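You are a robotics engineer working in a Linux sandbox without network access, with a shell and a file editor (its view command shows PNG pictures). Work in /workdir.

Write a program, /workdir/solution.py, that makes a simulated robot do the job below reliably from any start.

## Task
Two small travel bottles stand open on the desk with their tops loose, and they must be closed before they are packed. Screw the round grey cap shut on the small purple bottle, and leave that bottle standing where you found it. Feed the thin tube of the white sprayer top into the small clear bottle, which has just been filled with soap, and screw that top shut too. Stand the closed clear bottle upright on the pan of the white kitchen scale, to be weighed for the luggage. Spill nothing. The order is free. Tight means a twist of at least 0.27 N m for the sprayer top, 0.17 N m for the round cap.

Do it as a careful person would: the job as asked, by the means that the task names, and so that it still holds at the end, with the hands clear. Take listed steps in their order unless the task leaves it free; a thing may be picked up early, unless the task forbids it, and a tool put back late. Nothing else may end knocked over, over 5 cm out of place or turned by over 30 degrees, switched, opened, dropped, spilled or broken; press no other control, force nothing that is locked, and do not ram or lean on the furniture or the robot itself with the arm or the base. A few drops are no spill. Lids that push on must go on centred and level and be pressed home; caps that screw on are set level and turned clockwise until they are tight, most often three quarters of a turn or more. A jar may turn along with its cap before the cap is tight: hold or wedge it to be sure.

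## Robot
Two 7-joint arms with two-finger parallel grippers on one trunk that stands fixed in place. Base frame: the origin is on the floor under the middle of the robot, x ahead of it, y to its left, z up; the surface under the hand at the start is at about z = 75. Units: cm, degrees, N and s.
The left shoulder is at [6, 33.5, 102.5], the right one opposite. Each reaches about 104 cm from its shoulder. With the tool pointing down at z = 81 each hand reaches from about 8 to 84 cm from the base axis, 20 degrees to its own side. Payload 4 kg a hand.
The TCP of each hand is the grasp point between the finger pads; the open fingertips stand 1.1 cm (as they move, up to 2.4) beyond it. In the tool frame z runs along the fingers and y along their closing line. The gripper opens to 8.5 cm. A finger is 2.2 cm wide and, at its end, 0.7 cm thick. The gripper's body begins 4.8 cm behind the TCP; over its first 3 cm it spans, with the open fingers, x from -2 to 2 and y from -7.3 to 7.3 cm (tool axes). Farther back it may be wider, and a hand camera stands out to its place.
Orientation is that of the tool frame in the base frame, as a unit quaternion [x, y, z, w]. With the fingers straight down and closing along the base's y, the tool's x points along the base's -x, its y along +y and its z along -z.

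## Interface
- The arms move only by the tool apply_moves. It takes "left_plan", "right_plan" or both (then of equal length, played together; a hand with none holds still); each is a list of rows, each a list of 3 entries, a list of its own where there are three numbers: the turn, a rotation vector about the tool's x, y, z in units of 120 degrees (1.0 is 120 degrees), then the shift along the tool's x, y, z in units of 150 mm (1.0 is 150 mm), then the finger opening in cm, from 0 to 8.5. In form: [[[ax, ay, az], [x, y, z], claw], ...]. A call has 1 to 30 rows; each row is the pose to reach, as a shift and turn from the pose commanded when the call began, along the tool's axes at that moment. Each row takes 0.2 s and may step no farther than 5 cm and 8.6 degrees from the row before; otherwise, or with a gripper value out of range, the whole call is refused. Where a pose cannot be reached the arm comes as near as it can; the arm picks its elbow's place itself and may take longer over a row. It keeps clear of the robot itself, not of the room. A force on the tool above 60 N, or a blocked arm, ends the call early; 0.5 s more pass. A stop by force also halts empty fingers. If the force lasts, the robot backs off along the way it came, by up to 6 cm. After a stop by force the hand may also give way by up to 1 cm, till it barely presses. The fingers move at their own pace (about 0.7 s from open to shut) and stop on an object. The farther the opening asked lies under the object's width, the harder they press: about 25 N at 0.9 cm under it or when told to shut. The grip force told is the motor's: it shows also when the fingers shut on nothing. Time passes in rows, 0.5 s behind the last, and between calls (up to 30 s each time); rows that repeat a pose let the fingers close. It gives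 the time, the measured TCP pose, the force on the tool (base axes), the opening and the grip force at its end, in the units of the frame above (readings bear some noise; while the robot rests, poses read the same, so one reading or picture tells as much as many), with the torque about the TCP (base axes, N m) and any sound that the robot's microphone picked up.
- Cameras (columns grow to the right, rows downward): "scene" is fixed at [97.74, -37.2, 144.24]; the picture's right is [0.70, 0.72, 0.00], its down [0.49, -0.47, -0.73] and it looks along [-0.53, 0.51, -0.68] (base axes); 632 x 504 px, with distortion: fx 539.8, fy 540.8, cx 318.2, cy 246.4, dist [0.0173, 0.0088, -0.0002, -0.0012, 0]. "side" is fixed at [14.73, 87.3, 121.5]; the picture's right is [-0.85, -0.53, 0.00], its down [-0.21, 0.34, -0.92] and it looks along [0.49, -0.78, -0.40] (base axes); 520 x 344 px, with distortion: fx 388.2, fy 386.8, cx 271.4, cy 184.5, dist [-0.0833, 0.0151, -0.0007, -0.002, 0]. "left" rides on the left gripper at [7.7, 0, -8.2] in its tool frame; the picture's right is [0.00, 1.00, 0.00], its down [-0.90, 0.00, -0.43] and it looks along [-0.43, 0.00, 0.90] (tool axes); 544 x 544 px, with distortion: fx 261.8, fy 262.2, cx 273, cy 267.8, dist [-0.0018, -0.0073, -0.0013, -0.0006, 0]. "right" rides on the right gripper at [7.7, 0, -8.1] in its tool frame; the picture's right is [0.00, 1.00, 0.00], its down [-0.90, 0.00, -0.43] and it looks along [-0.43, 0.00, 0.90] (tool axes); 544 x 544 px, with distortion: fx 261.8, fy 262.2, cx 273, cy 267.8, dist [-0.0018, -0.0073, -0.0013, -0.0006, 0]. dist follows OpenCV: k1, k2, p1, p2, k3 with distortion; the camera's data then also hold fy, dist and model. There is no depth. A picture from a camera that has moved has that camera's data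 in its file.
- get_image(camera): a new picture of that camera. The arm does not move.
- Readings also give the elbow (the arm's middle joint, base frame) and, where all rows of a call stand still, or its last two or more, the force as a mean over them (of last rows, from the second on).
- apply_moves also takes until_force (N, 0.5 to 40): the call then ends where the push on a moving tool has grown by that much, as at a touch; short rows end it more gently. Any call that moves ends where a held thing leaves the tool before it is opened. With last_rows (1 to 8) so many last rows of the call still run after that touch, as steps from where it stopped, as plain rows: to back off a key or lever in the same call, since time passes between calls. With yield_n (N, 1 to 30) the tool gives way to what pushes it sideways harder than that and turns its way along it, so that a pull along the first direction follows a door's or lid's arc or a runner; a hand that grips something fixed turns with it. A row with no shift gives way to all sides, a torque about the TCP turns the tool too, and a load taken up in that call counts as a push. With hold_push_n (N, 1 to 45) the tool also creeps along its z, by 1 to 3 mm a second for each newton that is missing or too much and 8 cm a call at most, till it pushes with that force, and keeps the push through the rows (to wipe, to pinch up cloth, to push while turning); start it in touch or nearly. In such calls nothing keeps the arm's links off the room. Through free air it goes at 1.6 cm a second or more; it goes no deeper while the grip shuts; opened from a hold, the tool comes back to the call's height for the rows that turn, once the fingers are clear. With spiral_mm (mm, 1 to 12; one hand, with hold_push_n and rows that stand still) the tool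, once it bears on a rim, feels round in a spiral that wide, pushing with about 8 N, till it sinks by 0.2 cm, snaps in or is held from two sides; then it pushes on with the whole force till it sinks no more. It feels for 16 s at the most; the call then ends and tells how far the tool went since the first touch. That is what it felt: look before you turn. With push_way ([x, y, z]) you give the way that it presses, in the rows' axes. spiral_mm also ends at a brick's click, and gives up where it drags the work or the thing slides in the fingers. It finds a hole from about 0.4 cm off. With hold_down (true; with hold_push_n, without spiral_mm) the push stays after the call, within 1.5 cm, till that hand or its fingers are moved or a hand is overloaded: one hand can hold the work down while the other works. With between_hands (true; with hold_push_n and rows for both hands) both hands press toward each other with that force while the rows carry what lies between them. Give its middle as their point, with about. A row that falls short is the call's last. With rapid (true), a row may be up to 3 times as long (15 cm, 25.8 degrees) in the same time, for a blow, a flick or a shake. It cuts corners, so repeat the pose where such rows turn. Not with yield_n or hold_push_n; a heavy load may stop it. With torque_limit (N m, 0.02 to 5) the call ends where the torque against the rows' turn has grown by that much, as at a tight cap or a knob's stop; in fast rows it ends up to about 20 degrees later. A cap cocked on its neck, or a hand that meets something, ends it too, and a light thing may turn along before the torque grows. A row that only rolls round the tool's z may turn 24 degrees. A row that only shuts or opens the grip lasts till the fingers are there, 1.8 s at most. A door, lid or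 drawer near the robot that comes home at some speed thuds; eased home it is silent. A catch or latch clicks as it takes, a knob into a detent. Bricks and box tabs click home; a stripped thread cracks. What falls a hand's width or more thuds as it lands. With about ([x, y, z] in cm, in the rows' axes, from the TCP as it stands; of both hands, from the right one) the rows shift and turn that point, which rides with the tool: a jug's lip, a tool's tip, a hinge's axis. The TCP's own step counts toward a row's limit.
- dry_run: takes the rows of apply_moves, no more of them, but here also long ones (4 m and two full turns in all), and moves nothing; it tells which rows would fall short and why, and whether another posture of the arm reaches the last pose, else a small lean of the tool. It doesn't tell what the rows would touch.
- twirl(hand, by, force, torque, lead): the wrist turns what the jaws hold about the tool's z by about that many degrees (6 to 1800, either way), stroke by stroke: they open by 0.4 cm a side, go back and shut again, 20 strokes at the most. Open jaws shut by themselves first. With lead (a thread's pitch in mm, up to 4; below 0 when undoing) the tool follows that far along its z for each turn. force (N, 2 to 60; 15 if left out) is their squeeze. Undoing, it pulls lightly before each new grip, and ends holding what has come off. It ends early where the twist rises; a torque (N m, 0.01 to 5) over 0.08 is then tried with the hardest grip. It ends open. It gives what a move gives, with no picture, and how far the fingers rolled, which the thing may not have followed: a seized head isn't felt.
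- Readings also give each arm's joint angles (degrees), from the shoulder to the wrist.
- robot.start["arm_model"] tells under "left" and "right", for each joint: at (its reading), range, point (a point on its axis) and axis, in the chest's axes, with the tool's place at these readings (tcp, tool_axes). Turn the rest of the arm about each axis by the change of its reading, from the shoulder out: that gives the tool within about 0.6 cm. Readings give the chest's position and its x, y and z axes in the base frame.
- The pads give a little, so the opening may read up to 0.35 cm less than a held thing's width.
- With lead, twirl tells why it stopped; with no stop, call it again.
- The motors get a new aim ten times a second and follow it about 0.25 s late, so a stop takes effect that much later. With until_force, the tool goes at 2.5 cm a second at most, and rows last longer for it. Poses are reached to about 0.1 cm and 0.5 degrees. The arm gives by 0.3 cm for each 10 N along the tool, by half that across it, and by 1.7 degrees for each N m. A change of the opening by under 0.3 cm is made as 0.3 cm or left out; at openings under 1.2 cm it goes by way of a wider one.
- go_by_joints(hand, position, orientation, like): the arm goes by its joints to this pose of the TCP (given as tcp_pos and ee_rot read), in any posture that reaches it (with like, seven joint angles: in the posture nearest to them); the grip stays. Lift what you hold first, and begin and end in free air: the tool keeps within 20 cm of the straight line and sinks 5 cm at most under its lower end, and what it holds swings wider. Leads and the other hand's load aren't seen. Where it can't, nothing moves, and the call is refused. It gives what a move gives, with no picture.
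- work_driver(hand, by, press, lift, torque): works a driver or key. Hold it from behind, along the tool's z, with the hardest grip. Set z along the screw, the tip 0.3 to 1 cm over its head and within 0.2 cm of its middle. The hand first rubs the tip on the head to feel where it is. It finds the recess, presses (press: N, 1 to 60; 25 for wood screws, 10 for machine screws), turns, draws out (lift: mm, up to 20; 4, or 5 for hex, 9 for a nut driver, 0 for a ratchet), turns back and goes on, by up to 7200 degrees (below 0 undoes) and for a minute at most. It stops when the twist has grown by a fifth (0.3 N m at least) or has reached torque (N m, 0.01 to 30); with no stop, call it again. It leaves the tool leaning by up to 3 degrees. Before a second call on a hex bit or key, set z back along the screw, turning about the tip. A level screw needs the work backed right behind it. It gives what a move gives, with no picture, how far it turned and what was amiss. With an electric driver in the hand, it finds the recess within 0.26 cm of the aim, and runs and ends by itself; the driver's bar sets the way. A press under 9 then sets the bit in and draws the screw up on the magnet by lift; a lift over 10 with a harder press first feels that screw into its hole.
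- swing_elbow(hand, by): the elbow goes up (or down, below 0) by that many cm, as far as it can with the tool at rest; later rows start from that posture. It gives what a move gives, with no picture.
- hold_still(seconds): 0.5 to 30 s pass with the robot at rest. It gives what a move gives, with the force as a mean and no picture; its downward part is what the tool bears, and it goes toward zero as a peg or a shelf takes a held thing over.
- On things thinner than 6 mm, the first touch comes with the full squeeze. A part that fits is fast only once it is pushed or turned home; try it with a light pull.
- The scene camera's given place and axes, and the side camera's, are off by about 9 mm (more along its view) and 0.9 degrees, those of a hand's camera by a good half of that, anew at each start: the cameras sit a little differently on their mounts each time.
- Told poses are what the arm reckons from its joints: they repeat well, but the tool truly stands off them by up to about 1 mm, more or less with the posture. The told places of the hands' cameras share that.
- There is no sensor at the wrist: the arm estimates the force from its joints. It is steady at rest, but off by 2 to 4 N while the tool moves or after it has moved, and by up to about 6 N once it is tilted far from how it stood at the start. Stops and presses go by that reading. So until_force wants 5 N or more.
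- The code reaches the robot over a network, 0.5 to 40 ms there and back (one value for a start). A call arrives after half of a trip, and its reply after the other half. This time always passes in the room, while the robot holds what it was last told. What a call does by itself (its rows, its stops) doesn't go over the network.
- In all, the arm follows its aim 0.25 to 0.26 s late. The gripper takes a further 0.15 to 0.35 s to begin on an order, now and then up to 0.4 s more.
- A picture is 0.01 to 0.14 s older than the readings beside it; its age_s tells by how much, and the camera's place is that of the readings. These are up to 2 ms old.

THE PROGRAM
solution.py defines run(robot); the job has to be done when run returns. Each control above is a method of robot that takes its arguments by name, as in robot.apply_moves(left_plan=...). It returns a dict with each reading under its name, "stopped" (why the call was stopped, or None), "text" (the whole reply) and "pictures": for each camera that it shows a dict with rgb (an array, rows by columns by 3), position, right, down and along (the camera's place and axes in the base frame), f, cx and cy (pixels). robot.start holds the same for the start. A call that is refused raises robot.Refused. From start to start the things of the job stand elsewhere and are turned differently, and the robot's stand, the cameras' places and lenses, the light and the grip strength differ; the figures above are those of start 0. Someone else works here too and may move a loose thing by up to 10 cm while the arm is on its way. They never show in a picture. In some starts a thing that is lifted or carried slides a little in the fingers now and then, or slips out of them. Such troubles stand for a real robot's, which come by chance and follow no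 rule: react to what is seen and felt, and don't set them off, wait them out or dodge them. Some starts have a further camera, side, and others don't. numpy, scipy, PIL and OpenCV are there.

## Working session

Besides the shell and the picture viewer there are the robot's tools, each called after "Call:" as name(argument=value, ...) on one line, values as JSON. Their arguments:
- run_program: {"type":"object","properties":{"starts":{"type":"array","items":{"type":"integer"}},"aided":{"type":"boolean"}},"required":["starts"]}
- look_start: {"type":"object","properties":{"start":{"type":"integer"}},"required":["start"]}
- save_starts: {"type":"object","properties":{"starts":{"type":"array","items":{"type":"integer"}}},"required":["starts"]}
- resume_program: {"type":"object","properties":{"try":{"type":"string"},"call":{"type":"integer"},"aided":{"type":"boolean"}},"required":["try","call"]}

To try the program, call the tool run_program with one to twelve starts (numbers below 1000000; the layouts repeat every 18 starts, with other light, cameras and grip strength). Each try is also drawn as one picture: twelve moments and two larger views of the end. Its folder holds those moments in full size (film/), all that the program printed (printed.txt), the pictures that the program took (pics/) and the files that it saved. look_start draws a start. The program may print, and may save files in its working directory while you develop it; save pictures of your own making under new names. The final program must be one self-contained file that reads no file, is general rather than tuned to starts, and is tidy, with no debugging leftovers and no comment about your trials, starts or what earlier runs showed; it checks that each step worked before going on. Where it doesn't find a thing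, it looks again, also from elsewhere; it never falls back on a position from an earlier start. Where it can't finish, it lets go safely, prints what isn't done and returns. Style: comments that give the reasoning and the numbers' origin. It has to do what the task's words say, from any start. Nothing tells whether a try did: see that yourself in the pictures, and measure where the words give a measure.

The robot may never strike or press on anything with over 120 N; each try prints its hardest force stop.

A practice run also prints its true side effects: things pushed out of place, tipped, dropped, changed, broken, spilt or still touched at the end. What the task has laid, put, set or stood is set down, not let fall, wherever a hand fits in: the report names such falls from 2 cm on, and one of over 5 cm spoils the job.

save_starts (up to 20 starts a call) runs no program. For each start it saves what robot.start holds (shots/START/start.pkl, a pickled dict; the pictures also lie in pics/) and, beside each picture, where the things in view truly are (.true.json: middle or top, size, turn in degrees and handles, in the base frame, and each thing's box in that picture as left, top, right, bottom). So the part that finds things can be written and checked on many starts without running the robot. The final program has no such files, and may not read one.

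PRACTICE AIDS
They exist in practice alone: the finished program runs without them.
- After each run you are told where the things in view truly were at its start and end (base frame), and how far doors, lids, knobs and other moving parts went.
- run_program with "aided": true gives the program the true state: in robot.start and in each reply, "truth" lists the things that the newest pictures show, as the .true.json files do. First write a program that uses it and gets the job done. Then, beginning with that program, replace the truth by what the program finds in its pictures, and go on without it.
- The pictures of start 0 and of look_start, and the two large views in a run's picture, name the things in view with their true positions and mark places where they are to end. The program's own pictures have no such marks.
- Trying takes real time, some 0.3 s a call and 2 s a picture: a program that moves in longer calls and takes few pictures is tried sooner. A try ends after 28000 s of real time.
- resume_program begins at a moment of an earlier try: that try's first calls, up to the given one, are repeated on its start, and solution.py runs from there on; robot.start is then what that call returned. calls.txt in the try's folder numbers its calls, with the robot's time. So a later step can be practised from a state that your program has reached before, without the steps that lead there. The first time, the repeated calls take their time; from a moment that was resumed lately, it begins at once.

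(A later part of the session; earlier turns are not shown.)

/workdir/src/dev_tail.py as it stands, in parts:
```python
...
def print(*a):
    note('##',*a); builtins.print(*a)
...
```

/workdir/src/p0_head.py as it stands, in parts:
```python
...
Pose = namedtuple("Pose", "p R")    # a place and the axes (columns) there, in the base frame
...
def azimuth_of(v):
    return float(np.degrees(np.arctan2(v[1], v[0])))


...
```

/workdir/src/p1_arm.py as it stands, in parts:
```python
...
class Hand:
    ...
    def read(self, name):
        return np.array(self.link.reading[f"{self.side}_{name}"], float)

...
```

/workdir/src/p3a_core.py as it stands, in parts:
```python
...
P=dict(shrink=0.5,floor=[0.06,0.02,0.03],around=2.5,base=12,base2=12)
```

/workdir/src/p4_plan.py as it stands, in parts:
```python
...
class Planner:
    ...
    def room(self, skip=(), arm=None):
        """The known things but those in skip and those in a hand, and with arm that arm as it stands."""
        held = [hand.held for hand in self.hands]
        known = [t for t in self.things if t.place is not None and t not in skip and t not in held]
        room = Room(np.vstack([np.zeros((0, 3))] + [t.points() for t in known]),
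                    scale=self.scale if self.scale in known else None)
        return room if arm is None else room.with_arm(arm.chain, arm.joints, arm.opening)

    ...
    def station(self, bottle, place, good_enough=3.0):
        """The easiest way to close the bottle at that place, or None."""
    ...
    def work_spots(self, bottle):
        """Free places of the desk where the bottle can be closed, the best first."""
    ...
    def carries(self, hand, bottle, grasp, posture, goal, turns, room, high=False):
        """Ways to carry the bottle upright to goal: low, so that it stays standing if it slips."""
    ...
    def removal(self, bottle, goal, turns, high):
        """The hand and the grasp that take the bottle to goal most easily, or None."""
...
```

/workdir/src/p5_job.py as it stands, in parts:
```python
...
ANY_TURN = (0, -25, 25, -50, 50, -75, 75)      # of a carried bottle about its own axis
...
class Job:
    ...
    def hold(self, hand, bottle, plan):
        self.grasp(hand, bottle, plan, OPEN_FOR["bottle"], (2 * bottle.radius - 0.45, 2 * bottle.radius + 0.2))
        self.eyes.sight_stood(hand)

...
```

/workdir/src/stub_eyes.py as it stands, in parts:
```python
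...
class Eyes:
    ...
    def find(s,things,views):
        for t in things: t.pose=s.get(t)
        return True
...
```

```bash
cd /workdir && cat src/p4_plan.py
```

```text
# ------------------------------------------------------------------------------------------------
# Planning: which hand does what, and from which side
# ------------------------------------------------------------------------------------------------

OPEN_FOR = {"bottle": 6.6, "cap": 5.4, "sprayer": 4.2}     # 0.9 to 1.8 of play on each side
STROKE = 80.0           # of the wrist; a longer one would swing the knuckles into the holder's camera
CAP_GRIP = 1.3          # fingertips this far above the cap's rim stay clear of the holder's fingers

Station = namedtuple("Station", "cost holder worker hold")


def lifted(pose, boxes):
    """The pose raised till the whole hand is at SAFE_HEIGHT."""
    lowest = (box_points(boxes, 2) @ pose.R.T + pose.p)[:, 2].min()
    return shifted(pose, max(0.0, DESK + SAFE_HEIGHT - lowest) * UP)


def side_route(place, azimuth, pitch, height):
    """Down to a grasp on a bottle's side, with the bottle 1 cm beyond the TCP, mid pad."""
    R = aim(azimuth, pitch)
    grasp = Pose(place + height * UP - R[:, 2], R)
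    return [lifted(shifted(grasp, -5.0 * R[:, 2]), hand_boxes(OPEN_FOR["bottle"])),
            shifted(grasp, -4.0 * R[:, 2] + 2.5 * UP), grasp]


def cap_route(cap, azimuth):
    grasp = Pose(cap.place + (CAP_GRIP + fingertip(2 * cap.radius)) * UP, aim(azimuth, 90))
    return [shifted(grasp, SAFE_HEIGHT * UP), shifted(grasp, 4.0 * UP), grasp]


def sprayer_route(sprayer, way, lean, by_hood):
    """Down to the collar, or to the hood where the collar is hemmed in.

    The hand leans by lean toward the hood; with way 1 its camera is over the tube, with -1 opposite.
    """
    level = unit(sprayer.pose.R[:, 2] * [1, 1, 0])
    R, a = aim(azimuth_of(way * level), 90 - way * lean), np.radians(lean)
    # The pads' rear corner stops 0.25 over the desk. Their front corner goes so far that they
    # cover the collar, or stays just behind it.
    front = sprayer.place + level * (-1.05 if by_hood else 0.95 + lean / 100)
    front[2] = sprayer.place[2] - sprayer.rest.p[2] + 0.25 + 2.2 * np.sin(a)
    grasp = Pose(front - R @ [way * 1.1, 0, fingertip(2 * sprayer.radius)], R)
    back = lean / 9
    return [shifted(grasp, -back * R[:, 2] + (SAFE_HEIGHT - back * np.cos(a)) * UP),
            shifted(grasp, -3.0 * R[:, 2] + 1.5 * UP), grasp]


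def placing(in_hand, place, axis, R):
    """The tool pose, with axes as near to R as can be, that has a held thing at place and along axis."""
    now = R @ in_hand.R[:, 2]
    hinge = np.cross(now, axis)
    R = turn(unit(hinge + 1e-12) * np.degrees(np.arctan2(np.linalg.norm(hinge), now @ axis))) @ R
    return Pose(place - R @ in_hand.p, R)


def feed_route(in_hand, place, azimuth):
    """With the tube down from over the bottle to the seat, and away along the fingers' own line."""
    tube = in_hand.R[:, 2]
    pitch = np.degrees(np.arctan2(tube[2], -tube[0])) % 360
    seat = placing(in_hand, place + Sprayer.seat.p, -UP, aim(azimuth if pitch <= 90 else azimuth + 180, pitch))
    return [shifted(seat, (SAFE_HEIGHT + Sprayer.TUBE) * UP - Sprayer.seat.p), seat, *way_off(seat)]


def way_off(seat):
    away = shifted(seat, -3.5 * seat.R[:, 2] + 1.0 * UP)
    return [shifted(seat, 1.0 * UP), away, lifted(away, hand_boxes(4.0))]


def screw_route(place, holder_azimuth):
    """From above down to the top and through one stroke, with the camera away from the holder."""
    first, last = (aim(holder_azimuth + s * STROKE / 2, 90) for s in (1, -1))
    return [Pose(place + 17.0 * UP, first), Pose(place + 9.3 * UP, first),
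            Pose(place + 9.3 * UP, last), Pose(place + 17.0 * UP, last)]


def look_routes(place):
    """Poses that have the place 26 below the camera and 20 degrees up its picture, clear of the fingers."""
    routes = []
    for pitch in (60, 72, 85):
        for azimuth in (0, -30, 30):
            R = aim(azimuth, pitch)
            camera = place + 26.0 * (UP - heading(azimuth) / np.tan(np.radians(pitch + 5.5)))
            routes.append([Pose(camera - R @ [7.7, 0, -8.15], R)] * 2)
    return routes


class Planner:
    def __init__(self, hands, things, scale):
        self.hands, self.things, self.scale = hands, things, scale
        self.on_desk = []           # places where things have stood: the desk lies between them

    def other(self, hand):
        return self.hands[1 - self.hands.index(hand)]

    def room(self, skip=(), arm=None):
        """The known things but those in skip and those in a hand, and with arm that arm as it stands."""
        held = [hand.held for hand in self.hands]
        known = [t for t in self.things if t.place is not None and t not in skip and t not in held]
        room = Room(np.vstack([np.zeros((0, 3))] + [t.points() for t in known]),
                    scale=self.scale if self.scale in known else None)
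        return room if arm is None else room.with_arm(arm.chain, arm.joints, arm.opening)

    def inside(self, place):
        """How far a place lies inside the part of the desk that is known."""
        known = self.on_desk + [t.place for t in self.things if t.place is not None]
        if self.scale.place is not None:
            known = known + list((self.scale.points() + self.scale.place) / 2)      # it may overhang
        hull = cv2.convexHull(np.array(known, np.float32)[:, :2].copy())
        return cv2.pointPolygonTest(hull, (float(place[0]), float(place[1])), True)

    def picks(self, hand, top, room):
        if isinstance(top, Sprayer):
            # A lean of 45 degrees leaves the hand a good slope both here and over the bottle.
            kinds = [(1, 45, 0.0), (1, 37, 0.6), (-1, 35, 2.5), (-1, 25, 2.5), (-1, 15, 3.0), (-1, 5, 3.5)]
            routes = [sprayer_route(top, way, lean, hood) for hood in (0, 1) for way, lean, _ in kinds]
            costs = [cost + 2.0 * hood for hood in (0, 1) for *_, cost in kinds]
            return hand.choose(routes, hand_boxes(OPEN_FOR["sprayer"]), room, costs)
        routes = [cap_route(top, azimuth) for azimuth in range(-180, 180, 30)]
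        return hand.choose(routes, hand_boxes(OPEN_FOR["cap"]), room)

    def feeds(self, hand, in_hand, place, holder_azimuth, room):
        """Ways to feed the tube in; at right angles to the holder the two cameras tell the most."""
        angles = [sign * angle for sign in (1, -1) for angle in (90, 105, 120, 135, 150)]
        routes = [feed_route(in_hand, place, holder_azimuth + angle) for angle in angles]
        return hand.choose(routes, hand_boxes(3.6), room, [(abs(a) - 90) / 60 for a in angles], margin=0.45)

    def station(self, bottle, place, good_enough=3.0):
        """The easiest way to close the bottle at that place, or None."""
        top, others = bottle.top, self.room(skip=[bottle])
        room = Room(np.vstack([others.points, bottle.hull + place]), scale=others.scale)
        emptied = self.room(skip=[bottle, top])
        # (pitch, height): the flatter the holder, the more room above; the plug under it needs 1.2.
        grips = [(22, 3.1, 0.0)] + ([] if isinstance(top, Sprayer) else [(20, 4.7, 2.0)])
        kinds = [(azimuth, *grip) for azimuth in range(-110, 111, 10) for grip in grips]
        routes = [side_route(place, *kind[:3]) for kind in kinds]
        best = None
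        for holder in self.hands:
            worker = self.other(holder)
            upright = [screw_route(place, azimuth) for azimuth in (-60, 60)]
            if not worker.choose(upright, hand_boxes(4.2), Room([])):
                continue
            if not bottle.capped and not self.picks(worker, top, room):
                continue
            for hold in holder.choose(routes, hand_boxes(OPEN_FOR["bottle"]), room, [k[3] for k in kinds])[:12]:
                if best and (hold.cost >= best.cost or best.cost < good_enough):
                    break
                arm = (holder.chain, hold.last, 2 * bottle.radius)
                cost = hold.cost + self.work(worker, bottle, place, kinds[hold.index][0],
                                             room.with_arm(*arm), emptied, emptied.with_arm(*arm))
                if cost < (best.cost if best else np.inf):
                    best = Station(cost, holder, worker, hold)
        return best

    def screws(self, hand, place, holder_azimuth, emptied, beside_holder):
        # How the two hands lie to each other is fixed and leaves room; only the arms need checking.
        room = Room(emptied.points, beside_holder.balls, emptied.scale)
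        return hand.choose([screw_route(place, holder_azimuth)], hand_boxes(4.2), room)

    def work(self, hand, bottle, place, holder_azimuth, room, emptied, beside_holder):
        """What the second hand's part costs with the holder in place."""
        screws = self.screws(hand, place, holder_azimuth, emptied, beside_holder)
        top = bottle.top
        if not screws or bottle.capped:
            return screws[0].cost if screws else np.inf
        for pick in self.picks(hand, top, room):
            if not isinstance(top, Sprayer):
                return screws[0].cost + pick.cost
            feeds = self.feeds(hand, seen_from(pick.route[-1], top.pose), place, holder_azimuth, beside_holder)
            if feeds:
                return screws[0].cost + pick.cost + feeds[0].cost
        return np.inf

    def work_spots(self, bottle):
        """Free places of the desk where the bottle can be closed, the best first."""
        points = self.room(skip=[bottle]).points
        spots = []
        for x in range(44, 72, 4):
            for y in range(-32, 33, 4):
                spot = np.array([x, y, DESK])
                free = np.linalg.norm(points[:, :2] - spot[:2], axis=1).min()
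                if free > 5.5 and self.inside(spot) > -1.0 and floor_under(spot, self.scale, 4.0) == DESK:
                    way = np.linalg.norm(spot - bottle.place)
                    spots.append((way / 15 + np.linalg.norm(spot[:2] - [56, 0]) / 12 - min(free, 12) / 4, x, y))
        found = []
        for rough, x, y in sorted(spots)[:24]:
            spot = np.array([x, y, DESK])
            station = self.station(bottle, spot, good_enough=5.0)
            if station:
                found.append((station.cost + rough, x, y))
            if len(found) >= 3:
                break
        return [np.array([x, y, DESK]) for _, x, y in sorted(found)]

    def carries(self, hand, bottle, grasp, posture, goal, turns, room, high=False):
        """Ways to carry the bottle upright to goal: low, so that it stays standing if it slips."""
        start, points = bottle.place, room.points
        aside = np.cross(UP, unit(goal - start + 1e-6))
        on_scale = max(start[2], goal[2]) > DESK + 1
        heights = [2.8] if on_scale else [1.0, 2.8]
        for height in [SAFE_HEIGHT] if high else heights + [4.2]:
            routes, costs = [], []
            for part, offset in [(0.5, 0)] + [(t, s * d) for d in (6, 12, 19) for s in (1, -1) for t in (0.25, 0.5, 0.75)]:
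                corners = np.array([start, start + part * (goal - start) + offset * aside, goal])
                corners[:, 2] = DESK + height
                line = np.vstack([np.linspace(a, b, 25) for a, b in zip(corners, corners[1:])])
                tall = points[points[:, 2] > DESK + height - 0.8]
                gaps = np.linalg.norm(line[:, None, :2] - tall[:, :2], axis=2).min(1, initial=99) - bottle.radius
                if gaps.min() < min(1.5, gaps[0] - 0.1, gaps[-1] - 0.1) or self.inside(corners[1]) < -3:
                    continue
                for by in turns:
                    poses = [Pose(at + turn(t * by * UP) @ (grasp.p - start), turn(t * by * UP) @ grasp.R)
                             for at, t in zip([*corners, goal], (0, part, 1, 1))]
                    back = shifted(poses[-1], -4.0 * poses[-1].R[:, 2] + 2.5 * UP)
                    routes.append([grasp, *poses, back, lifted(back, hand_boxes(OPEN_FOR["bottle"]))])
                    costs.append(abs(offset) / 10 + abs(by) / 90 + height / 3)
                if len(routes) >= 5 * len(turns):
                    break
            plans = hand.choose(routes, hand_boxes(OPEN_FOR["bottle"]), room, costs, start=posture)
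            if plans:
                return plans
        return []

    def removal(self, bottle, goal, turns, high):
        """The hand and the grasp that take the bottle to goal most easily, or None."""
        kinds = [(azimuth, pitch, cost) for azimuth in range(-75, 76, 15)
                 for pitch, cost in ((40, 0.0), (30, 0.3), (50, 0.5), (22, 1.0))]
        routes = [side_route(bottle.place, azimuth, pitch, 4.0) for azimuth, pitch, _ in kinds]
        # The clutter stands at the back of the desk, so a grasp from the front is the safest.
        costs = [cost + (azimuth / 60) ** 2 for azimuth, _, cost in kinds]
        room, emptied = self.room(), self.room(skip=[bottle])
        grasps = [(plan.cost, i, plan.index, plan) for i, hand in enumerate(self.hands)
                  for plan in hand.choose(routes, hand_boxes(OPEN_FOR["bottle"]), room, costs)[:8]]
        best = None
        for cost, i, _, plan in sorted(grasps):
            if best and cost + 1.5 > best[0]:
                break
            carries = self.carries(self.hands[i], bottle, plan.route[-1], plan.last, goal, turns, emptied, high)
            if carries and (not best or cost + carries[0].cost < best[0]):
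                best = (cost + carries[0].cost, self.hands[i], plan)
        return best and best[1:]
```

```bash
cd /workdir && cat src/p5_job.py src/stub_eyes.py src/dev_tail.py
```

```text
# ------------------------------------------------------------------------------------------------
# The job
# ------------------------------------------------------------------------------------------------

ANY_TURN = (0, -25, 25, -50, 50, -75, 75)      # of a carried bottle about its own axis
ATTEMPTS = 6            # for each stage
PITCH = 2.5             # mm a turn, of both threads
# Places to look at, for the left hand; the right one takes their mirror images. A picture takes in
# 50 by 30 of the desk, so each place within the arms' reach shows in four or more.
LOOKS = [(46, 26), (63, 26), (80, 24), (80, -6), (63, -6), (46, -6)]
MORE_LOOKS = [(38, 8), (38, 40), (55, 42), (72, 40), (88, 8), (72, 8), (55, 8)]


class Job:
    def __init__(self, robot):
        self.link = Link(robot)
        self.hands = [Hand(self.link, side) for side in ("left", "right")]
        self.cap, self.sprayer, self.scale = Cap(), Sprayer(), Scale()
        self.purple, self.clear = purple_bottle(self.cap), clear_bottle(self.sprayer)
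        self.things = [self.scale, self.purple, self.clear, self.sprayer, self.cap]
        self.planner = Planner(self.hands, self.things, self.scale)
        self.eyes = Eyes(self.link, self.scale)
        self.purple_home = None     # where the purple bottle belongs, once it has been moved

    # ---- getting about

    def boxes(self, hand):
        boxes = hand_boxes(hand.opening)
        if hand.held is self.sprayer:
            tube = (hand.in_hand.p + np.outer(np.linspace(0, Sprayer.TUBE, 5), hand.in_hand.R[:, 2])) * [1, 0, 1]
            boxes = np.vstack([boxes, np.stack([tube - [0.6, 0, 0.6], tube + 0.6], 1)])
        return boxes

    def travel(self, hand, plan):
        other = self.planner.other(hand)
        if not other.way_out:
            self.park(other)
        hand.travel(plan.route[0], plan.first, self.boxes(hand), self.planner.room(arm=other))

    def park(self, hand):
        """Take an idle hand to its own side, out of the other's way."""
        rest = Pose(np.array([44.0, 1.4 * hand.chain.shoulder[1], DESK + 22]), aim(0, 70))
        if np.linalg.norm(hand.pose.p - rest.p) > 3:
            posture = min(hand.chain.postures(stacked([rest]))[0, :2], key=lambda q: abs(q[4]) + abs(q[6]))
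            hand.travel(rest, posture, self.boxes(hand), self.planner.room(arm=self.planner.other(hand)))

    def descend(self, hand, goal, **options):
        hand.way_out.append(hand.pose)
        hand.move(goal, **options)

    def withdraw(self, hand):
        way, hand.way_out = hand.way_out[::-1], []
        if way:
            hand.move(*way)

    def touch_down(self, hand, goal):
        """Lower the hand to goal or till it bears on something; gives how far it stayed above."""
        for _ in range(3):
            free = hand.read("wrist_force")[2]
            if not hand.play(hand.rows(between(hand.pose, goal, 0.2, 2)[:30]), until_force=8):
                break
            # The force reads up to 4 N off while the arm moves, so a stop is checked at rest.
            if hand.pose.p[2] - goal.p[2] < 0.45 or hand.read("wrist_force")[2] - free > 5:
                break
        return hand.pose.p[2] - goal.p[2]

    # ---- looking

    def look(self, hand, place):
        """A list with a view of the place from above, or an empty one if this hand cannot get there."""
        room = self.planner.room(arm=self.planner.other(hand)) if self.planner.other(hand).way_out else Room([])
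        plans = hand.choose(look_routes(place), self.boxes(hand), room, [0.0, 0.5, 0.5] * 3)
        if plans:
            self.travel(hand, plans[0])
        return [self.eyes.shoot(hand)] if plans else []

    def survey(self):
        """Find all things afresh; if one is missing, look again from other places."""
        seated = [bottle.top for bottle in (self.purple, self.clear) if bottle.capped]
        sought = [thing for thing in self.things if thing not in seated]
        views = []
        for places in (LOOKS, MORE_LOOKS):
            for hand, side in zip(self.hands, (1, -1)):
                if hand.asked < WIDE:
                    hand.grip(WIDE)
                own = [view for x, y in places for view in self.look(hand, np.array([x, side * y, DESK]))]
                self.eyes.calibrate(hand, own)
                views += own
            if self.eyes.find(sought, views):
                return

    def need(self, *things):
        for thing in things:
            if thing.pose is None:
                raise Unfinished(f"the {thing.name} is nowhere to be seen")

    # ---- taking and carrying

    def grasp(self, hand, thing, plan, opening, widths):
        """Go down the plan's route, looking before each leg, and shut the fingers on the thing."""
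        planned = thing.pose
        hand.grip(opening)
        self.travel(hand, plan)
        views = []
        for leg, goal in enumerate(plan.route[1:] + plan.route[-1:]):
            views.append(self.eyes.shoot(hand))
            self.eyes.confirm(thing, views)
            goal = carried(thing.pose, seen_from(planned, goal))
            if leg < len(plan.route) - 1:
                self.descend(hand, goal, step=2.0)
            elif np.linalg.norm(goal.p - hand.pose.p) > 0.1:
                hand.move(goal)
        if not widths[0] < hand.grip(0) < widths[1]:
            hand.grip(opening)
            raise Setback(f"the fingers did not shut on the {thing.name}")
        p, R = seen_from(hand.pose, thing.pose)
        # The pads have centred it and turned it into their plane.
        R = turn(np.degrees(np.cross(R[:, 2], unit(R[:, 2] * [1, 0, 1])))) @ R
        hand.held, hand.in_hand, hand.taken_by = thing, Pose(p * [1, 0, 1], R), plan
        self.planner.on_desk.append(thing.place)

    def hold(self, hand, bottle, plan):
        self.grasp(hand, bottle, plan, OPEN_FOR["bottle"], (2 * bottle.radius - 0.45, 2 * bottle.radius + 0.2))
        self.eyes.sight_stood(hand)

    def let_go(self, hand):
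        wider = OPEN_FOR["bottle"] if isinstance(hand.held, Bottle) else min(hand.opening + 1.6, WIDE)
        hand.held = None
        hand.grip(wider)
        self.withdraw(hand)

    def carry(self, hand, bottle, plan, goal):
        _, *way, down, back, up = plan.route
        hand.way_out = [lifted(hand.pose, self.boxes(hand))]
        hand.move(way[0], step=0.7)
        for pose in way[1:]:
            hand.way_out = []
            hand.move(pose, step=1.6, angle=5)
        if goal[2] > DESK + 1:
            self.eyes.confirm(self.scale, [self.eyes.shoot(hand)])
        self.eyes.sight_held(hand)
        down = placing(hand.in_hand, goal, UP, down.R)
        hand.move(Pose(np.append(down.p[:2], max(hand.pose.p[2], down.p[2] + 0.6)), down.R))
        if self.touch_down(hand, shifted(down, -0.3 * UP)) > 0.9:
            raise Setback(f"something is under the {bottle.name}")
        bottle.pose = Pose(goal, np.eye(3))
        hand.way_out = [up, back]
        self.let_go(hand)
        self.eyes.confirm(bottle, [self.eyes.shoot(hand)])

    def carry_on(self, hand, bottle, goal, turns, high=False):
        """Carry the held bottle to goal and stand it there, if this grasp allows."""
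        other = self.planner.other(hand)
        self.park(other)
        plans = self.planner.carries(hand, bottle, hand.pose, hand.joints, goal, turns,
                                     self.planner.room(arm=other), high)
        if plans:
            self.carry(hand, bottle, plans[0], goal)
        return bool(plans)

    def remove(self, bottle, goals, turns):
        """Take the bottle to the first of the goals that can be got to."""
        for high in (False, True):
            for goal in goals:
                found = self.planner.removal(bottle, goal, turns, high)
                if found:
                    hand, plan = found
                    self.hold(hand, bottle, plan)
                    if not self.carry_on(hand, bottle, goal, turns, high):
                        hand.barred.append(plan.first)
                        raise Setback(f"no way for the {bottle.name}")
                    return
        raise Unfinished(f"no hand can move the {bottle.name}")

    # ---- closing a bottle

    def close(self, bottle):
        """Close the bottle where it stands if both hands get at it there, else at a free spot."""
        self.need(*[bottle] if bottle.capped else [bottle, bottle.top])
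        station = self.planner.station(bottle, bottle.place)
        if station is None:
            if bottle is self.purple and self.purple_home is None:
                self.purple_home = bottle.place
            self.remove(bottle, self.planner.work_spots(bottle), (0,) if bottle is self.purple else ANY_TURN)
            station = self.planner.station(bottle, bottle.place)
            if station is None:
                raise Setback(f"no room to close the {bottle.name}")
        holder, worker = station.holder, station.worker
        self.hold(holder, bottle, station.hold)
        if not bottle.capped:
            (self.set_cap if bottle is self.purple else self.feed_sprayer)(worker, holder, bottle)
        self.screw(worker, holder, bottle)
        return holder

    def pick(self, hand, top, plan):
        if top is self.cap:
            self.grasp(hand, top, plan, OPEN_FOR["cap"], (2.7, 3.3))
        else:
            self.grasp(hand, top, plan, OPEN_FOR["sprayer"], (1.6, 2.7))
        hand.way_out[1:] = [shifted(hand.pose, 3.0 * UP)]
        self.withdraw(hand)

    def screw_plan(self, hand, holder, bottle):
        plans = self.planner.screws(hand, bottle.place, azimuth_of(holder.pose.R[:, 2]),
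                                    self.planner.room(skip=[bottle.top]), self.planner.room(arm=holder))
        if not plans:
            raise Setback(f"no way to the top of the {bottle.name}")
        return plans[0]

    def lower_top(self, hand, holder, bottle, R, gaps):
        """Bring the held top down by those gaps over its seat, aiming anew with both cameras at each."""
        def over(gap):
            return placing(hand.in_hand, bottle.place + bottle.top.seat.p + gap * UP, bottle.top.seat.R[:, 2], R)

        self.eyes.sight_held(hand)
        for gap in gaps:
            self.descend(hand, over(gap), step=1.0)
            self.eyes.sight_held(hand, holder)
            if np.linalg.norm(over(gap).p - hand.pose.p) > 0.1:
                hand.move(over(gap))
        short = self.touch_down(hand, over(-0.3 if bottle is self.purple else 0.0))
        note("short", short)
        if short > 0.7:
            raise Setback(f"the {bottle.top.name} does not go on")
        bottle.capped, bottle.top.pose, hand.held = True, None, None

    def set_cap(self, hand, holder, bottle):
        screw = self.screw_plan(hand, holder, bottle)
        picks = self.planner.picks(hand, self.cap, self.planner.room(arm=holder))
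        if not picks:
            raise Setback("no way to take the round cap")
        self.pick(hand, self.cap, picks[0])
        self.travel(hand, screw)
        self.lower_top(hand, holder, bottle, screw.route[0].R, (3.0, 1.4))      # the neck stands 0.85 over the seat
        hand.way_out = [shifted(hand.pose, 7.5 * UP)]

    def feed_sprayer(self, hand, holder, bottle):
        room = self.planner.room(skip=[self.sprayer], arm=holder)
        for pick in self.planner.picks(hand, self.sprayer, self.planner.room(arm=holder)):
            feeds = self.planner.feeds(hand, seen_from(pick.route[-1], self.sprayer.pose), bottle.place,
                                       azimuth_of(holder.pose.R[:, 2]), room)
            if feeds:
                break
        else:
            raise Setback("no way to feed the tube in")
        self.pick(hand, self.sprayer, pick)
        self.travel(hand, feeds[0])
        entry = bottle.mouth + Sprayer.TUBE - Sprayer.seat.p[2]         # the tube's tip is level with the mouth
        self.lower_top(hand, holder, bottle, feeds[0].route[0].R, (entry + 1.8, entry + 0.6, 3.5, 1.3))
        hand.way_out = way_off(hand.pose)[::-1]
        hand.grip(hand.opening + 1.1)
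        self.withdraw(hand)

    def screw(self, hand, holder, bottle):
        """Turn the top stroke by stroke till it has twice stood still under the twist that it is to have."""
        top = bottle.top
        if not hand.way_out:
            plan = self.screw_plan(hand, holder, bottle)
            hand.grip(OPEN_FOR["cap"])
            self.travel(hand, plan)
            self.eyes.check_top(bottle, holder, hand)
            self.descend(hand, Pose(bottle.place + 12.5 * UP, plan.route[0].R))
            hand.asked = 2 * top.radius + 1.2
            # The fingertips go to the collar's lower rim, or to CAP_GRIP over the cap's.
            tips = top.seat.p[2] + (CAP_GRIP - 0.3 if top is self.cap else -0.7)
            hand.move(Pose(bottle.place + (tips + fingertip(2 * top.radius)) * UP, plan.route[0].R), step=1.0)
            hand.way_out = [shifted(hand.pose, 7.5 * UP)]
        first, turned, firm = hand.pose, 0.0, 0
        while firm < 2:
            if turned > 900:        # the threads take one turn and one and a half
                raise Setback(f"the {top.name} does not get tight")
            reply = self.link.call("twirl", hand=hand.side, by=STROKE, force=15, torque=top.TWIST, lead=PITCH)
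            hand.asked = hand.opening
            turned += max(reply["fingers rolled"], 10)
            firm = firm + 1 if reply["stopped"] and reply["fingers rolled"] < 10 else 0
            note("stroke", turned, reply["fingers rolled"], reply["stopped"], dbg(self, holder, bottle))
            back = turn_between(hand.pose.R, first.R)[2]
            if abs(back) > 20:
                hand.roll(back)
        self.withdraw(hand)
        self.eyes.check_top(bottle, holder, hand)
        bottle.tight = True

    # ---- the stages

    def close_purple(self):
        if not self.purple.tight:
            self.let_go(self.close(self.purple))
        if self.purple_home is not None:
            self.need(self.purple)
            self.remove(self.purple, [self.purple_home], (0,))
            self.purple_home = None

    def close_clear(self):
        self.close(self.clear)

    def weigh(self):
        if not self.clear.tight:
            raise Unfinished("it is not closed")
        self.need(self.clear, self.scale)
        holder = next((hand for hand in self.hands if hand.held is self.clear), None)
        if holder and self.carry_on(holder, self.clear, self.scale.pan, ANY_TURN):
            return
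        if holder:
            self.let_go(holder)
        if np.linalg.norm(self.clear.place - self.scale.pan) > 3:
            self.remove(self.clear, [self.scale.pan], ANY_TURN)

    def put_down(self, hand):
        """Set down what the hand still holds: a bottle where it is, a top where it came from."""
        if isinstance(hand.held, Bottle):
            foot = carried(hand.pose, hand.in_hand).p
            height = foot[2] - floor_under(foot, self.scale, hand.held.radius)
            if height > 0.2:
                self.touch_down(hand, shifted(hand.pose, -(height + 0.3) * UP))
            back = shifted(hand.pose, -4.0 * hand.pose.R[:, 2] + 2.5 * UP)
            hand.way_out = hand.way_out or [lifted(back, hand_boxes(OPEN_FOR["bottle"])), back]
        else:
            self.withdraw(hand)
            self.travel(hand, hand.taken_by)
            self.descend(hand, shifted(hand.taken_by.route[-1], 2.0 * UP))
            self.touch_down(hand, hand.taken_by.route[-1])

    def release(self):
        """Empty both hands and lift them clear, the one that works on a top first."""
        for hand in sorted(self.hands, key=lambda hand: isinstance(hand.held, Bottle)):
            for _ in range(3):
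                try:
                    if hand.held and hand.opening > 1.2:
                        self.put_down(hand)
                    if hand.held or hand.way_out:
                        self.let_go(hand)
                    if lifted(hand.pose, self.boxes(hand)).p[2] > hand.pose.p[2] + 1.5:
                        hand.move(lifted(hand.pose, self.boxes(hand)))
                    break
                except Setback as trouble:
                    print("While letting go:", trouble)

    def run(self):
        stages = ((self.close_purple, "closing the purple bottle where it was found"),
                  (self.close_clear, "closing the clear bottle"),
                  (self.weigh, "standing the clear bottle on the scale"))
        surveyed, undone = False, []
        for stage, goal in stages:
            for _ in range(ATTEMPTS):
                try:
                    if not surveyed:
                        self.survey()
                    surveyed, reason = True, None
                    stage()
                    break
                except (Setback, Unfinished) as trouble:
                    print(f"Trouble in {goal}: {trouble}")
                    surveyed, reason = False, str(trouble)
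                    self.release()
                    if isinstance(trouble, Unfinished):
                        break
            if reason:
                undone.append(f"{goal} ({reason})")
        self.release()
        for text in undone:
            print("Not done:", text)


def run(robot):
    Job(robot).run()
NAMES={'purple bottle':'cooling lotion bottle','clear bottle':'travel spray bottle','round cap':'round cap'}
def true_pose(T,thing):
    if thing.name=='sprayer top':
        a=unit(T['sprayer button']['axis']); return np.array(T['clear sprayer hood']['centre'])+1.9*a,a
    if thing.name=='kitchen scale': return np.array(T['kitchen scale pan']['top'])-[1.8,0,1.8],np.array([0.,0,1])
    t=T[NAMES[thing.name]]; h={'round cap':1.55,'purple bottle':3.75,'clear bottle':3.9}[thing.name]
    return np.array(t['centre'])-[0,0,h],UP
class Eyes:
    def __init__(s,link,scale): s.link=link; s.scale=scale
    def shoot(s,hand): s.link.robot.get_image(camera=hand.side)
    def calibrate(s,hand,views): pass
    def get(s,thing):
        p,a=true_pose(TRUTH,thing)
        if thing.name=='kitchen scale': return Pose(p*[1,1,0]+DESK*UP,np.eye(3))
        P=thing.resting(np.array([[p[0],p[1],azimuth_of(a) if thing.name=='sprayer top' else 0]]),s.scale); return Pose(P.p[0],P.R[0])
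    def find(s,things,views):
        for t in things: t.pose=s.get(t)
        return True
    def confirm(s,thing,views):
        p=s.get(thing)
        if np.linalg.norm(p.p-thing.place)>1.5: raise Setback(thing.name+' is not where it was')
        thing.pose=p
    def sight_stood(s,hand):
        s.shoot(hand); hand.held.pose=s.get(hand.held); hand.in_hand=seen_from(hand.pose,hand.held.pose)
    def sight_held(s,hand,holder=None):
        s.shoot(hand)
        if holder: s.shoot(holder)
        p,a=true_pose(TRUTH,hand.held); gp=(p-hand.pose.p)@hand.pose.R; ga=a@hand.pose.R; old=hand.in_hand
        note('sight',hand.held.name,'moved',(gp-old.p).round(2),'tilt',TRUTH[NAMES.get(hand.held.name,'sprayer top')]['tilt'])
        R=old.R
        if hand.held.name=='sprayer top' and np.linalg.norm(ga-R[:,2])>0.03: R=turn(np.degrees(np.cross(R[:,2],ga)))@R
        hand.in_hand=Pose(gp if np.linalg.norm(gp-old.p)>0.2 else old.p,R)
    def check_top(s,bottle,holder,hand): s.shoot(holder); s.shoot(hand)

# ---- development wrapper
import builtins, pickle, time, traceback
TRUTH={}; TAG=['']; META=[]
def note(*a):
    with open("log.txt","a") as f: builtins.print(*a,file=f)
def print(*a):
    note('##',*a); builtins.print(*a)
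def tagof():
    import sys
    f=sys._getframe(2); names=[]
    while f and len(names)<4:
        n=f.f_code.co_name
        if n not in('shoot','<listcomp>','call'): names.append(n)
        f=f.f_back
    return ' '.join(names[:2])
def dbg(job,holder,bottle):
    if not AIDED[0]: return ''
    job.link.robot._r and job.link.robot.take(job.link.robot._r.get_image(camera=holder.side)); META.append(None)
    A,B=(TRUTH[n] for n in (("round cap","cooling lotion bottle") if bottle is job.purple else ("sprayer top","travel spray bottle")))
    return 'rel %.0f bot %.0f tilt %d z %.1f'%(wrap(A["yaw"]-B["yaw"]),B["yaw"],B["tilt"],A["centre"][2])
AIDED=[False]
class Spy:
    def state(s):
        j=s.job
        return dict(poses={t.name:t.pose and tuple(t.pose) for t in j.things},capped={b.name:b.capped for b in(j.purple,j.clear)},held={h.side:h.held and (h.held.name,tuple(h.in_hand)) for h in j.hands})
    def __init__(s,robot): s._r=robot; s.start=robot.start; s.Refused=robot.Refused; s.last=robot.start; s.n=0; s.seen={}; s.take(robot.start); s.job=None
    def take(s,r):
        for t in r.get('truth') or []: TRUTH[t['name']]=t
    def __getattr__(s,name):
        f=getattr(s._r,name)
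        def call(**kw):
            try: r=f(**kw)
            except s.Refused as e:
                note('REFUSED',str(e)[:60],*[np.round(v) for k,v in kw.items() if k in('position','like')]); raise
            s.n+=1
            if name=='get_image':
                s.take(r)
                p=r['pictures'][kw['camera']]
                META.append(dict(n=s.n,cam=kw['camera'],tag=tagof(),pic={k:v for k,v in p.items() if k!='rgb'},truth=dict(TRUTH),state=s.state(),read={k:v for k,v in s.last.items() if k not in('pictures','text','truth')}))
                if r.get('truth') and s.job: s.watch({t['name'] for t in r['truth']})
                return r
            s.last=r
            hs=[h for h in('left','right') if h+'_plan' in kw or kw.get('hand')==h]
            ex=' '.join(x for x in r['text'].split('\n') if not x.startswith(('left','right','chest','t:')))[:160]
            note('%d t%.0f'%(s.n,r['t']),name[:2],*['%s n%d p%s q%s o%.2f/%.0f F%s'%(h[0],len(kw.get(h+'_plan',[])),np.round(r[h+'_tcp_pos'],1),np.round(r[h+'_joint angles']).astype(int),r[h+'_opening'],r[h+'_finger_force'],np.round(r[h+'_wrist_force']).astype(int)) for h in hs],r['stopped'] or '',ex)
            return r
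        return call
    def watch(s,names):
        j=s.job
        for th,n in((j.purple,'cooling lotion bottle'),(j.clear,'travel spray bottle'),(j.cap,'round cap'),(j.sprayer,'clear sprayer hood'),(j.scale,'kitchen scale pan')):
            t=TRUTH.get(n)
            if not t or n not in names: continue
            p=np.array(t.get('centre') or t.get('top')); h=next((h for h in j.hands if h.held is th),None)
            key=(h.side if h else None)
            if h: p=(p-h.pose.p)@h.pose.R
            old=s.seen.get(n)
            if old and old[0]==key and np.linalg.norm(old[1]-p)<0.35: continue
            if old and old[0]==key: note('   WATCH',n,'in',key,old[1].round(2),'->',p.round(2),'tilt',t.get('tilt'),'yaw',t.get('yaw'))
            s.seen[n]=(key,p)
def run(robot):
    AIDED[0]=bool(robot.start.get('truth')); spy=Spy(robot); job=Job(spy); spy.job=job; t0=time.time()
    try: job.run()
    except Exception: print(traceback.format_exc()[-900:])
    note('END real %.0f cpu %.0f'%(time.time()-t0,time.process_time()))
    pickle.dump(META,open('meta.pkl','wb'))
```

```bash
cd /workdir && cat dev/tplan.py dev/data.py dev/see.py dev/c1.py dev/d1.py; ls runs shots | head -80; df -h . | tail -1
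```

```text
import pickle,numpy as np,time,json,sys
exec(''.join(open(f'src/{f}.py').read() for f in('p0_head','p1_arm','p2_things','p4_plan')))
TURNS=(0,-25,25,-50,50,-75,75)
def load(k):
    s=pickle.load(open(f'shots/{k}/start.pkl','rb'))
    j=json.load(open(f'shots/{k}/pics/000_scene.true.json')); j=j['things'] if isinstance(j,dict) else j
    T={t['name']:t for t in j}
    class R: start=s
    link=Link(R); hands=[Hand(link,h) for h in('left','right')]
    pu=Bottle('purple',1.6,7.5,9.5); cl=Bottle('clear',1.45,7.8,11); cap=Upright('cap',1.55,3.1); sp=Sprayer(); sc=Scale()
    for t,n in((pu,'cooling lotion bottle'),(cl,'travel spray bottle'),(cap,'round cap')): t.place=np.r_[T[n]['centre'][:2],75.]
    b=T['sprayer button']; sp.axis=unit(b['axis']); sp.place=np.array(T['clear sprayer hood']['centre'])+1.75*sp.axis; sp.place[2]=76.22
    sc.way=np.array([1.,0,0]); sc.place=np.array(T['kitchen scale pan']['top'])-[1.8,0,1.8]
    return Planner(hands,[pu,cl,cap,sp,sc],sc),pu,cl,cap,sp,sc
def desc(st):
    if not st: return None
    R=st.hold.route[-1].R
    return '%.1f %s az%.0f p%.0f'%(st.cost,st.holder.side,azimuth_of(R[:,2]),-np.degrees(np.arcsin(R[2,2])))
if __name__=='__main__':
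  for k in map(int,sys.argv[1:]):
    P,pu,cl,cap,sp,sc=load(k); t=time.time()
    st=P.station(pu,cap,pu.place); out=[k,'purple',desc(st),'%.1fs'%(time.time()-t)]; t=time.time()
    P.on_desk+=[cap.place,cl.place]; cap.place=None; pu.height=9.5
    st=P.station(cl,sp,cl.place); out+=['| clear',desc(st)]
    if not st or st.cost>8:
        spots=P.work_spots(cl,sp); out+=[len(spots),'%.1fs'%(time.time()-t)]; t=time.time()
        for spot in spots:
            r=P.removal(cl,spot,TURNS,False)
            if r:
                R=r[1].route[-1].R
                out+=[spot[:2],r[0].side,'az%.0f p%.0f'%(azimuth_of(R[:,2]),-np.degrees(np.arcsin(R[2,2])))]; cl.place=spot; break
        out+=['%.1fs'%(time.time()-t)]; t=time.time()
        st=P.station(cl,sp,cl.place); out+=[desc(st)]
    if st:
        sp.place=None; cl.height=11
        c=P.carries(st.holder,cl,st.hold.route[-1],st.hold.last,sc.pan,TURNS,P.room(skip=[cl]))
        out+=['| scale',c and '%.1f h%.1f'%(c[0].cost,c[0].route[1].p[2]-c[0].route[0].p[2]),'%.1fs'%(time.time()-t)]
    print(*out,flush=True)
import pickle,glob,os,cv2,numpy as np
def load(run,pred=lambda m:True):
    M=pickle.load(open(f'/workdir/runs/{run}/meta.pkl','rb'))
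    P=[p for p in sorted(glob.glob(f'/workdir/runs/{run}/pics/*.png'),key=lambda p:int(os.path.basename(p).split('_')[0])) if not os.path.basename(p).startswith('000_')]
    assert len(P)==len(M),(run,len(P),len(M))
    out=[]
    for i,(m,p) in enumerate(zip(M,P)):
        if m is None: continue
        m['i']=i; m['file']=p
        if pred(m):
            m['pic']['rgb']=cv2.imread(p)[:,:,::-1].copy(); out.append(m)
    return out
RUNS=['014_start0']+['015_start%d'%s for s in (2,3,4,5,9,11,12,14,15,16)]
import sys; sys.path.insert(0,'/workdir/dev')
from data import *; from mont import mont
import time
for f in ('p0_head','p1_arm','p2_things','p3a_core'): exec(open(f'/workdir/src/{f}.py').read())
exec(open('/workdir/src/stub_eyes.py').read().split('class Eyes')[0])
def mview(m):
    r=m['read']; h=m['cam']
    v=View(m['pic'],Pose(np.array(r[h+'_tcp_pos']),Rotation.from_quat(r[h+'_ee_rot']).as_matrix()),r[h+'_opening']); v.m=m
    return v
def draw(v,outs,box=None,zoom=4,gamma=0.7,size=None):
    """outs: list of (outline,pose,colour)"""
    tr=[(v.trace(o,stacked([p])),c) for o,p,c in outs]
    if box is None:
        u=np.concatenate([t[0][0][t[4][0]] for t,_ in tr]); w=np.concatenate([t[1][0][t[4][0]] for t,_ in tr])
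        if not len(u): u=w=np.array([272.])
        c=np.array([(u.min()+u.max())/2,(w.min()+w.max())/2]); h=max(np.ptp(u),np.ptp(w))/2*1.15+8
        box=(c[0]-h,c[1]-h,2*h,2*h)
    if size: zoom=size/box[2]
    A=np.array([[zoom,0,-box[0]*zoom],[0,zoom,-box[1]*zoom]])
    im=(255*(v.rgb[:,:,::-1]/255.)**gamma).astype(np.uint8)
    im=cv2.warpAffine(im,A,(int(round(box[2]*zoom)),int(round(box[3]*zoom))),flags=cv2.INTER_CUBIC)
    for (u,w,du,dv,s),c in tr:
        for x,y,a,b in zip(u[0][s[0]],w[0][s[0]],du[0][s[0]],dv[0][s[0]]):
            p=A@[x,y,1]; d=unit([a,b])*2
            if np.abs(p).max()<1e4: cv2.line(im,tuple(((p-d)*16).astype(int)),tuple(((p+d)*16).astype(int)),c,1,cv2.LINE_AA,4)
    return im
CAL=pickle.load(open('/workdir/dev/cal.pkl','rb')) if os.path.exists('/workdir/dev/cal.pkl') else {}
def views(run,pred):
    out=[]
    for m in load(run,lambda m:m['cam']!='scene' and pred(m)):
        v=mview(m); x=CAL[run,m['cam']]; v.settle(x[:3]); v.run=run; out.append(v)
    return out
class N:
    def __init__(s,n): s.name=n
def axes_for(a):
    x=unit(np.cross(a,UP)) if abs(a[2])<0.9 else unit(np.cross([0,1,0],a)); return np.column_stack([x,np.cross(a,x),a])
def tpose(v,name):
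    p,a=true_pose(v.m['truth'],N(name)); return Pose(p,axes_for(a))

PU=np.vstack([wall(1.6,0.3,5.5,7),ring(0.94,7.52,20),ring(1.6,5.5,20,1),ring(1.6,0.3,16,1),wall(0.97,6.8,7.5,1)])
CA=np.vstack([wall(1.51,0,2.4,5),ring(1.5,0,20,1),ring(1.51,3.05,24,-1,0.6)])
CL=np.vstack([wall(1.38,0.2,5.3,8),ring(1.45,0.3,16,1),ring(1.32,2.85,16),ring(1.4,5.5,12),ring(0.92,6.5,10),ring(0.9,7.7,16)])
SP=np.vstack([wall(1.24,-.6,.6,3),ring(1.18,.65,12,1),ring(1.1,-.63,12,1),wall(0.93,-2.9,-.8,4),wall(0.7,-2.6,-1.4,2),ring(0.8,-2.95,8,1),wall(.32,.8,1.7,2),wall(.12,2,6.6,8)])
def standing(X): return Pose(np.c_[X[:,:2],np.full(len(X),DESK)],np.broadcast_to(np.eye(3),(len(X),3,3)))
def lying(X): return Pose(np.c_[X[:,:2],np.full(len(X),DESK+1.29)],turn(X[:,2:3]*UP)@turn([0,83,0]))
exec(open('/workdir/dev/see.py').read())
from scipy.optimize import minimize
def pads(o,g):
    h,t=o/2+g['gap'],fingertip(o)+g['tip']; r=g['round']; w=g['w']; th=g['th']; L=g['len']
    out=[]
    for s in (1,-1):
        out+=[line((w-r,s*(h+.12),t-r),(w-r,s*(h+th-.1),t-r),5,-s*r),line((-0.5,s*h,t),(0.5,s*h,t),5),
              line((-w,s*h,t-3.4),(-w,s*h,t-0.7),8),line((w,s*(h+th),t-1.1),(w,s*(h+th),t-0.5),3),
              line((-w,s*(h+.1),t-L),(-w,s*(h+.4),t-L),2)]
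    return np.vstack(out)
G=dict(gap=0,tip=0,round=0.5,w=1.1,th=0.75,len=3.75)
def mounted(v,x):
    x=np.r_[x,0,0,0][:6]
    v.camera=Pose(v.told.p+v.tool.R@x[:3],v.told.R@turn(x[3:]))
def tscore(vs,X,sig,g=G):
    s=0
    for v in vs:
        v.camera=v.told
        f,c=v.match(pads(v.opening,g),Pose(v.tool.p-X@v.tool.R.T,v.tool.R[None]),sig); s=s+f.mean(1)
    return s/len(vs)
def grid(n): a=np.linspace(-1,1,n); return np.stack(np.meshgrid(a,a,a),-1).reshape(-1,3)
def tcal(vs,g=G):
    x=np.zeros(3)
    for sp,n,sig in((1.4,19,2.0),(0.3,11,1.0),(0.08,9,1.0)):
        X=x+sp*grid(n); s=tscore(vs,X,sig,g); x=X[s.argmax()]
    return x,s.max()
if __name__=='__main__':
    ims=[]
    for run in RUNS:
        M=load(run,lambda m:m['tag']=='survey' and m['i']<6)
        o=run
        for cam in('left','right'):
            vs=[mview(m) for m in M if m['cam']==cam]
            x,s=tcal(vs); o+=' %s %.2f'%(x.round(2),s)
            v=vs[1]; mounted(v,x); ims.append(draw(v,[(pads(v.opening,G)[:23],v.tool,(0,255,0))],size=400))
        print(o)
    mont(ims[:8],'/tmp/a.png',4)
exec(open('/workdir/dev/see.py').read())
def mesh(*a): return np.stack(np.meshgrid(*a,indexing='ij'),-1).reshape(-1,len(a))
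for run in RUNS:
    vs=views(run,lambda m:m['tag']=='survey' and m['i']<6); o=run[4:].ljust(8)
    for n,out,po in(('purple bottle',PU,standing),('round cap',CA,standing),('clear bottle',CL,standing),('sprayer top',SP,lying)):
        t=time.time(); p,a=true_pose(vs[-1].m['truth'],N(n))
        if po is lying:
            X=mesh(np.arange(32,100,.6),np.arange(-48,48,.6),np.arange(0,360,20.)); s=evidence(vs,out[:-16][::2],po(X),2.5); sp=np.array([.5,.5,14])
        else:
            X=mesh(np.arange(32,100,.4),np.arange(-48,48,.4)); s=evidence(vs,out[::2],po(X),2.0); sp=np.array([.4,.4])
        top=np.argsort(-s)[:20000]; X,s=X[top],s[top]
        X=X[distinct(X,s,1.0,80)]; rank=np.argmax(np.linalg.norm(X[:,:2]-p[:2],axis=1)<1.0)
        X,s=climb(lambda X:evidence(vs,out,po(X),1.6),X,sp,2)
        X,s=climb(lambda X:evidence(vs,out,po(X),1.0),X,sp*.4,3,30)
        e=np.linalg.norm(X[:,:2]-p[:2],axis=1); ok=e<0.8; f=np.argmax(np.where(e>2,s,-1))
        o+='| r%2d %.2f e%.2f F%.2f@%s '%(rank,s[ok].max(initial=0),e[np.argmax(np.where(ok,s,-1))],s[f],('%d,%d'%tuple(X[f,:2])).ljust(6))
    print(o,'%.0fs'%(time.time()-t))
runs:
002_start0
003_start0
004_start0
005_start0
006_start0
007_start0
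008_start0
009_start0
010_start0
011_start0
012_start0
013_start1
013_start10
013_start11
013_start12
013_start14
013_start15
013_start16
013_start2
013_start3
013_start4
013_start5
013_start9
014_start0
014_start2
015_start11
015_start12
015_start14
015_start15
015_start16
015_start2
015_start3
015_start4
015_start5
015_start9
016_start3
017_start3

shots:
0
1
10
11
12
13
14
15
16
17
2
3
4
5
6
7
8
9
/dev/vda        252G  2.1G   80G   3% /
```

```bash
cd /workdir && cat > dev/tplan.py <<'EOF'
import pickle,numpy as np,time,json,sys
exec(''.join(open(f'/workdir/src/{f}.py').read() for f in('p0_head','p1_arm','p3a_core','p2_things','stub_eyes','p4_plan','p5_job')))
def load(k):
    s=pickle.load(open(f'/workdir/shots/{k}/start.pkl','rb'))
    j=json.load(open(f'/workdir/shots/{k}/pics/000_scene.true.json')); j=j['things'] if isinstance(j,dict) else j
    globals()['TRUTH']={t['name']:t for t in j}
    class R: start=s
    job=Job(R); job.eyes.find(job.things,[])
    return job
def desc(st):
    if not st: return None
    R=st.hold.route[-1].R
    return '%.1f %s az%.0f p%.0f'%(st.cost,st.holder.side,azimuth_of(R[:,2]),-np.degrees(np.arcsin(R[2,2])))
if __name__=='__main__':
  for k in map(int,sys.argv[1:]):
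    j=load(k); P,pu,cl,cap,sp,sc=j.planner,j.purple,j.clear,j.cap,j.sprayer,j.scale; t=time.time()
    st=P.station(pu,pu.place); out=[k,'purple',desc(st),'%.1fs'%(time.time()-t)]; t=time.time()
    P.on_desk+=[cap.place,pu.place]; cap.pose=None; pu.capped=True
    st=P.station(cl,cl.place); out+=['| clear',desc(st)]
    if not st:
        spots=P.work_spots(cl); out+=[len(spots),'%.1fs'%(time.time()-t)]; t=time.time()
        for spot in spots:
            r=P.removal(cl,spot,ANY_TURN,False)
            if r:
                R=r[1].route[-1].R; P.on_desk+=[cl.place]
                out+=[spot[:2],r[0].side,'az%.0f p%.0f'%(azimuth_of(R[:,2]),-np.degrees(np.arcsin(R[2,2])))]; cl.pose=Pose(spot,np.eye(3)); break
        out+=['%.1fs'%(time.time()-t)]; t=time.time()
        st=P.station(cl,cl.place); out+=[desc(st)]
    if st:
        P.on_desk+=[sp.place]; sp.pose=None; cl.capped=True
        c=P.carries(st.holder,cl,st.hold.route[-1],st.hold.last,sc.pan,ANY_TURN,P.room(skip=[cl]))
        out+=['| scale',c and '%.1f h%.1f'%(c[0].cost,c[0].route[1].p[2]-c[0].route[0].p[2]),'%.1fs'%(time.time()-t)]
        if not c: r=P.removal(cl,sc.pan,ANY_TURN,False); out+=[r and r[0].side]
    print(*out,flush=True)
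EOF
sed -i "s/for f in ('p0_head','p1_arm','p2_things','p3a_core')/for f in ('p0_head','p1_arm','p3a_core','p2_things')/" dev/see.py
export OMP_NUM_THREADS=1; (python dev/tplan.py 0 1 2 3 4 5 6 7 8 > /tmp/a.txt 2>&1 & python dev/tplan.py 9 10 11 12 13 14 15 16 17 > /tmp/b.txt 2>&1; wait); cat /tmp/a.txt /tmp/b.txt
```

```text
Traceback (most recent call last):
  File "/workdir/dev/tplan.py", line 2, in <module>
    exec(''.join(open(f'/workdir/src/{f}.py').read() for f in('p0_head','p1_arm','p3a_core','p2_things','stub_eyes','p4_plan','p5_job')))
    ~~~~^^^^^^^^^^^^^^^^^^^^^^^^^^^^^^^^^^^^^^^^^^^^^^^^^^^^^^^^^^^^^^^^^^^^^^^^^^^^^^^^^^^^^^^^^^^^^^^^^^^^^^^^^^^^^^^^^^^^^^^^^^^^^^^^^
  File "<string>", line 696, in <module>
  File "<string>", line 709, in Scale
NameError: name 'HEIGHT' is not defined
Traceback (most recent call last):
  File "/workdir/dev/tplan.py", line 2, in <module>
    exec(''.join(open(f'/workdir/src/{f}.py').read() for f in('p0_head','p1_arm','p3a_core','p2_things','stub_eyes','p4_plan','p5_job')))
    ~~~~^^^^^^^^^^^^^^^^^^^^^^^^^^^^^^^^^^^^^^^^^^^^^^^^^^^^^^^^^^^^^^^^^^^^^^^^^^^^^^^^^^^^^^^^^^^^^^^^^^^^^^^^^^^^^^^^^^^^^^^^^^^^^^^^^
  File "<string>", line 696, in <module>
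  File "<string>", line 709, in Scale
NameError: name 'HEIGHT' is not defined
```

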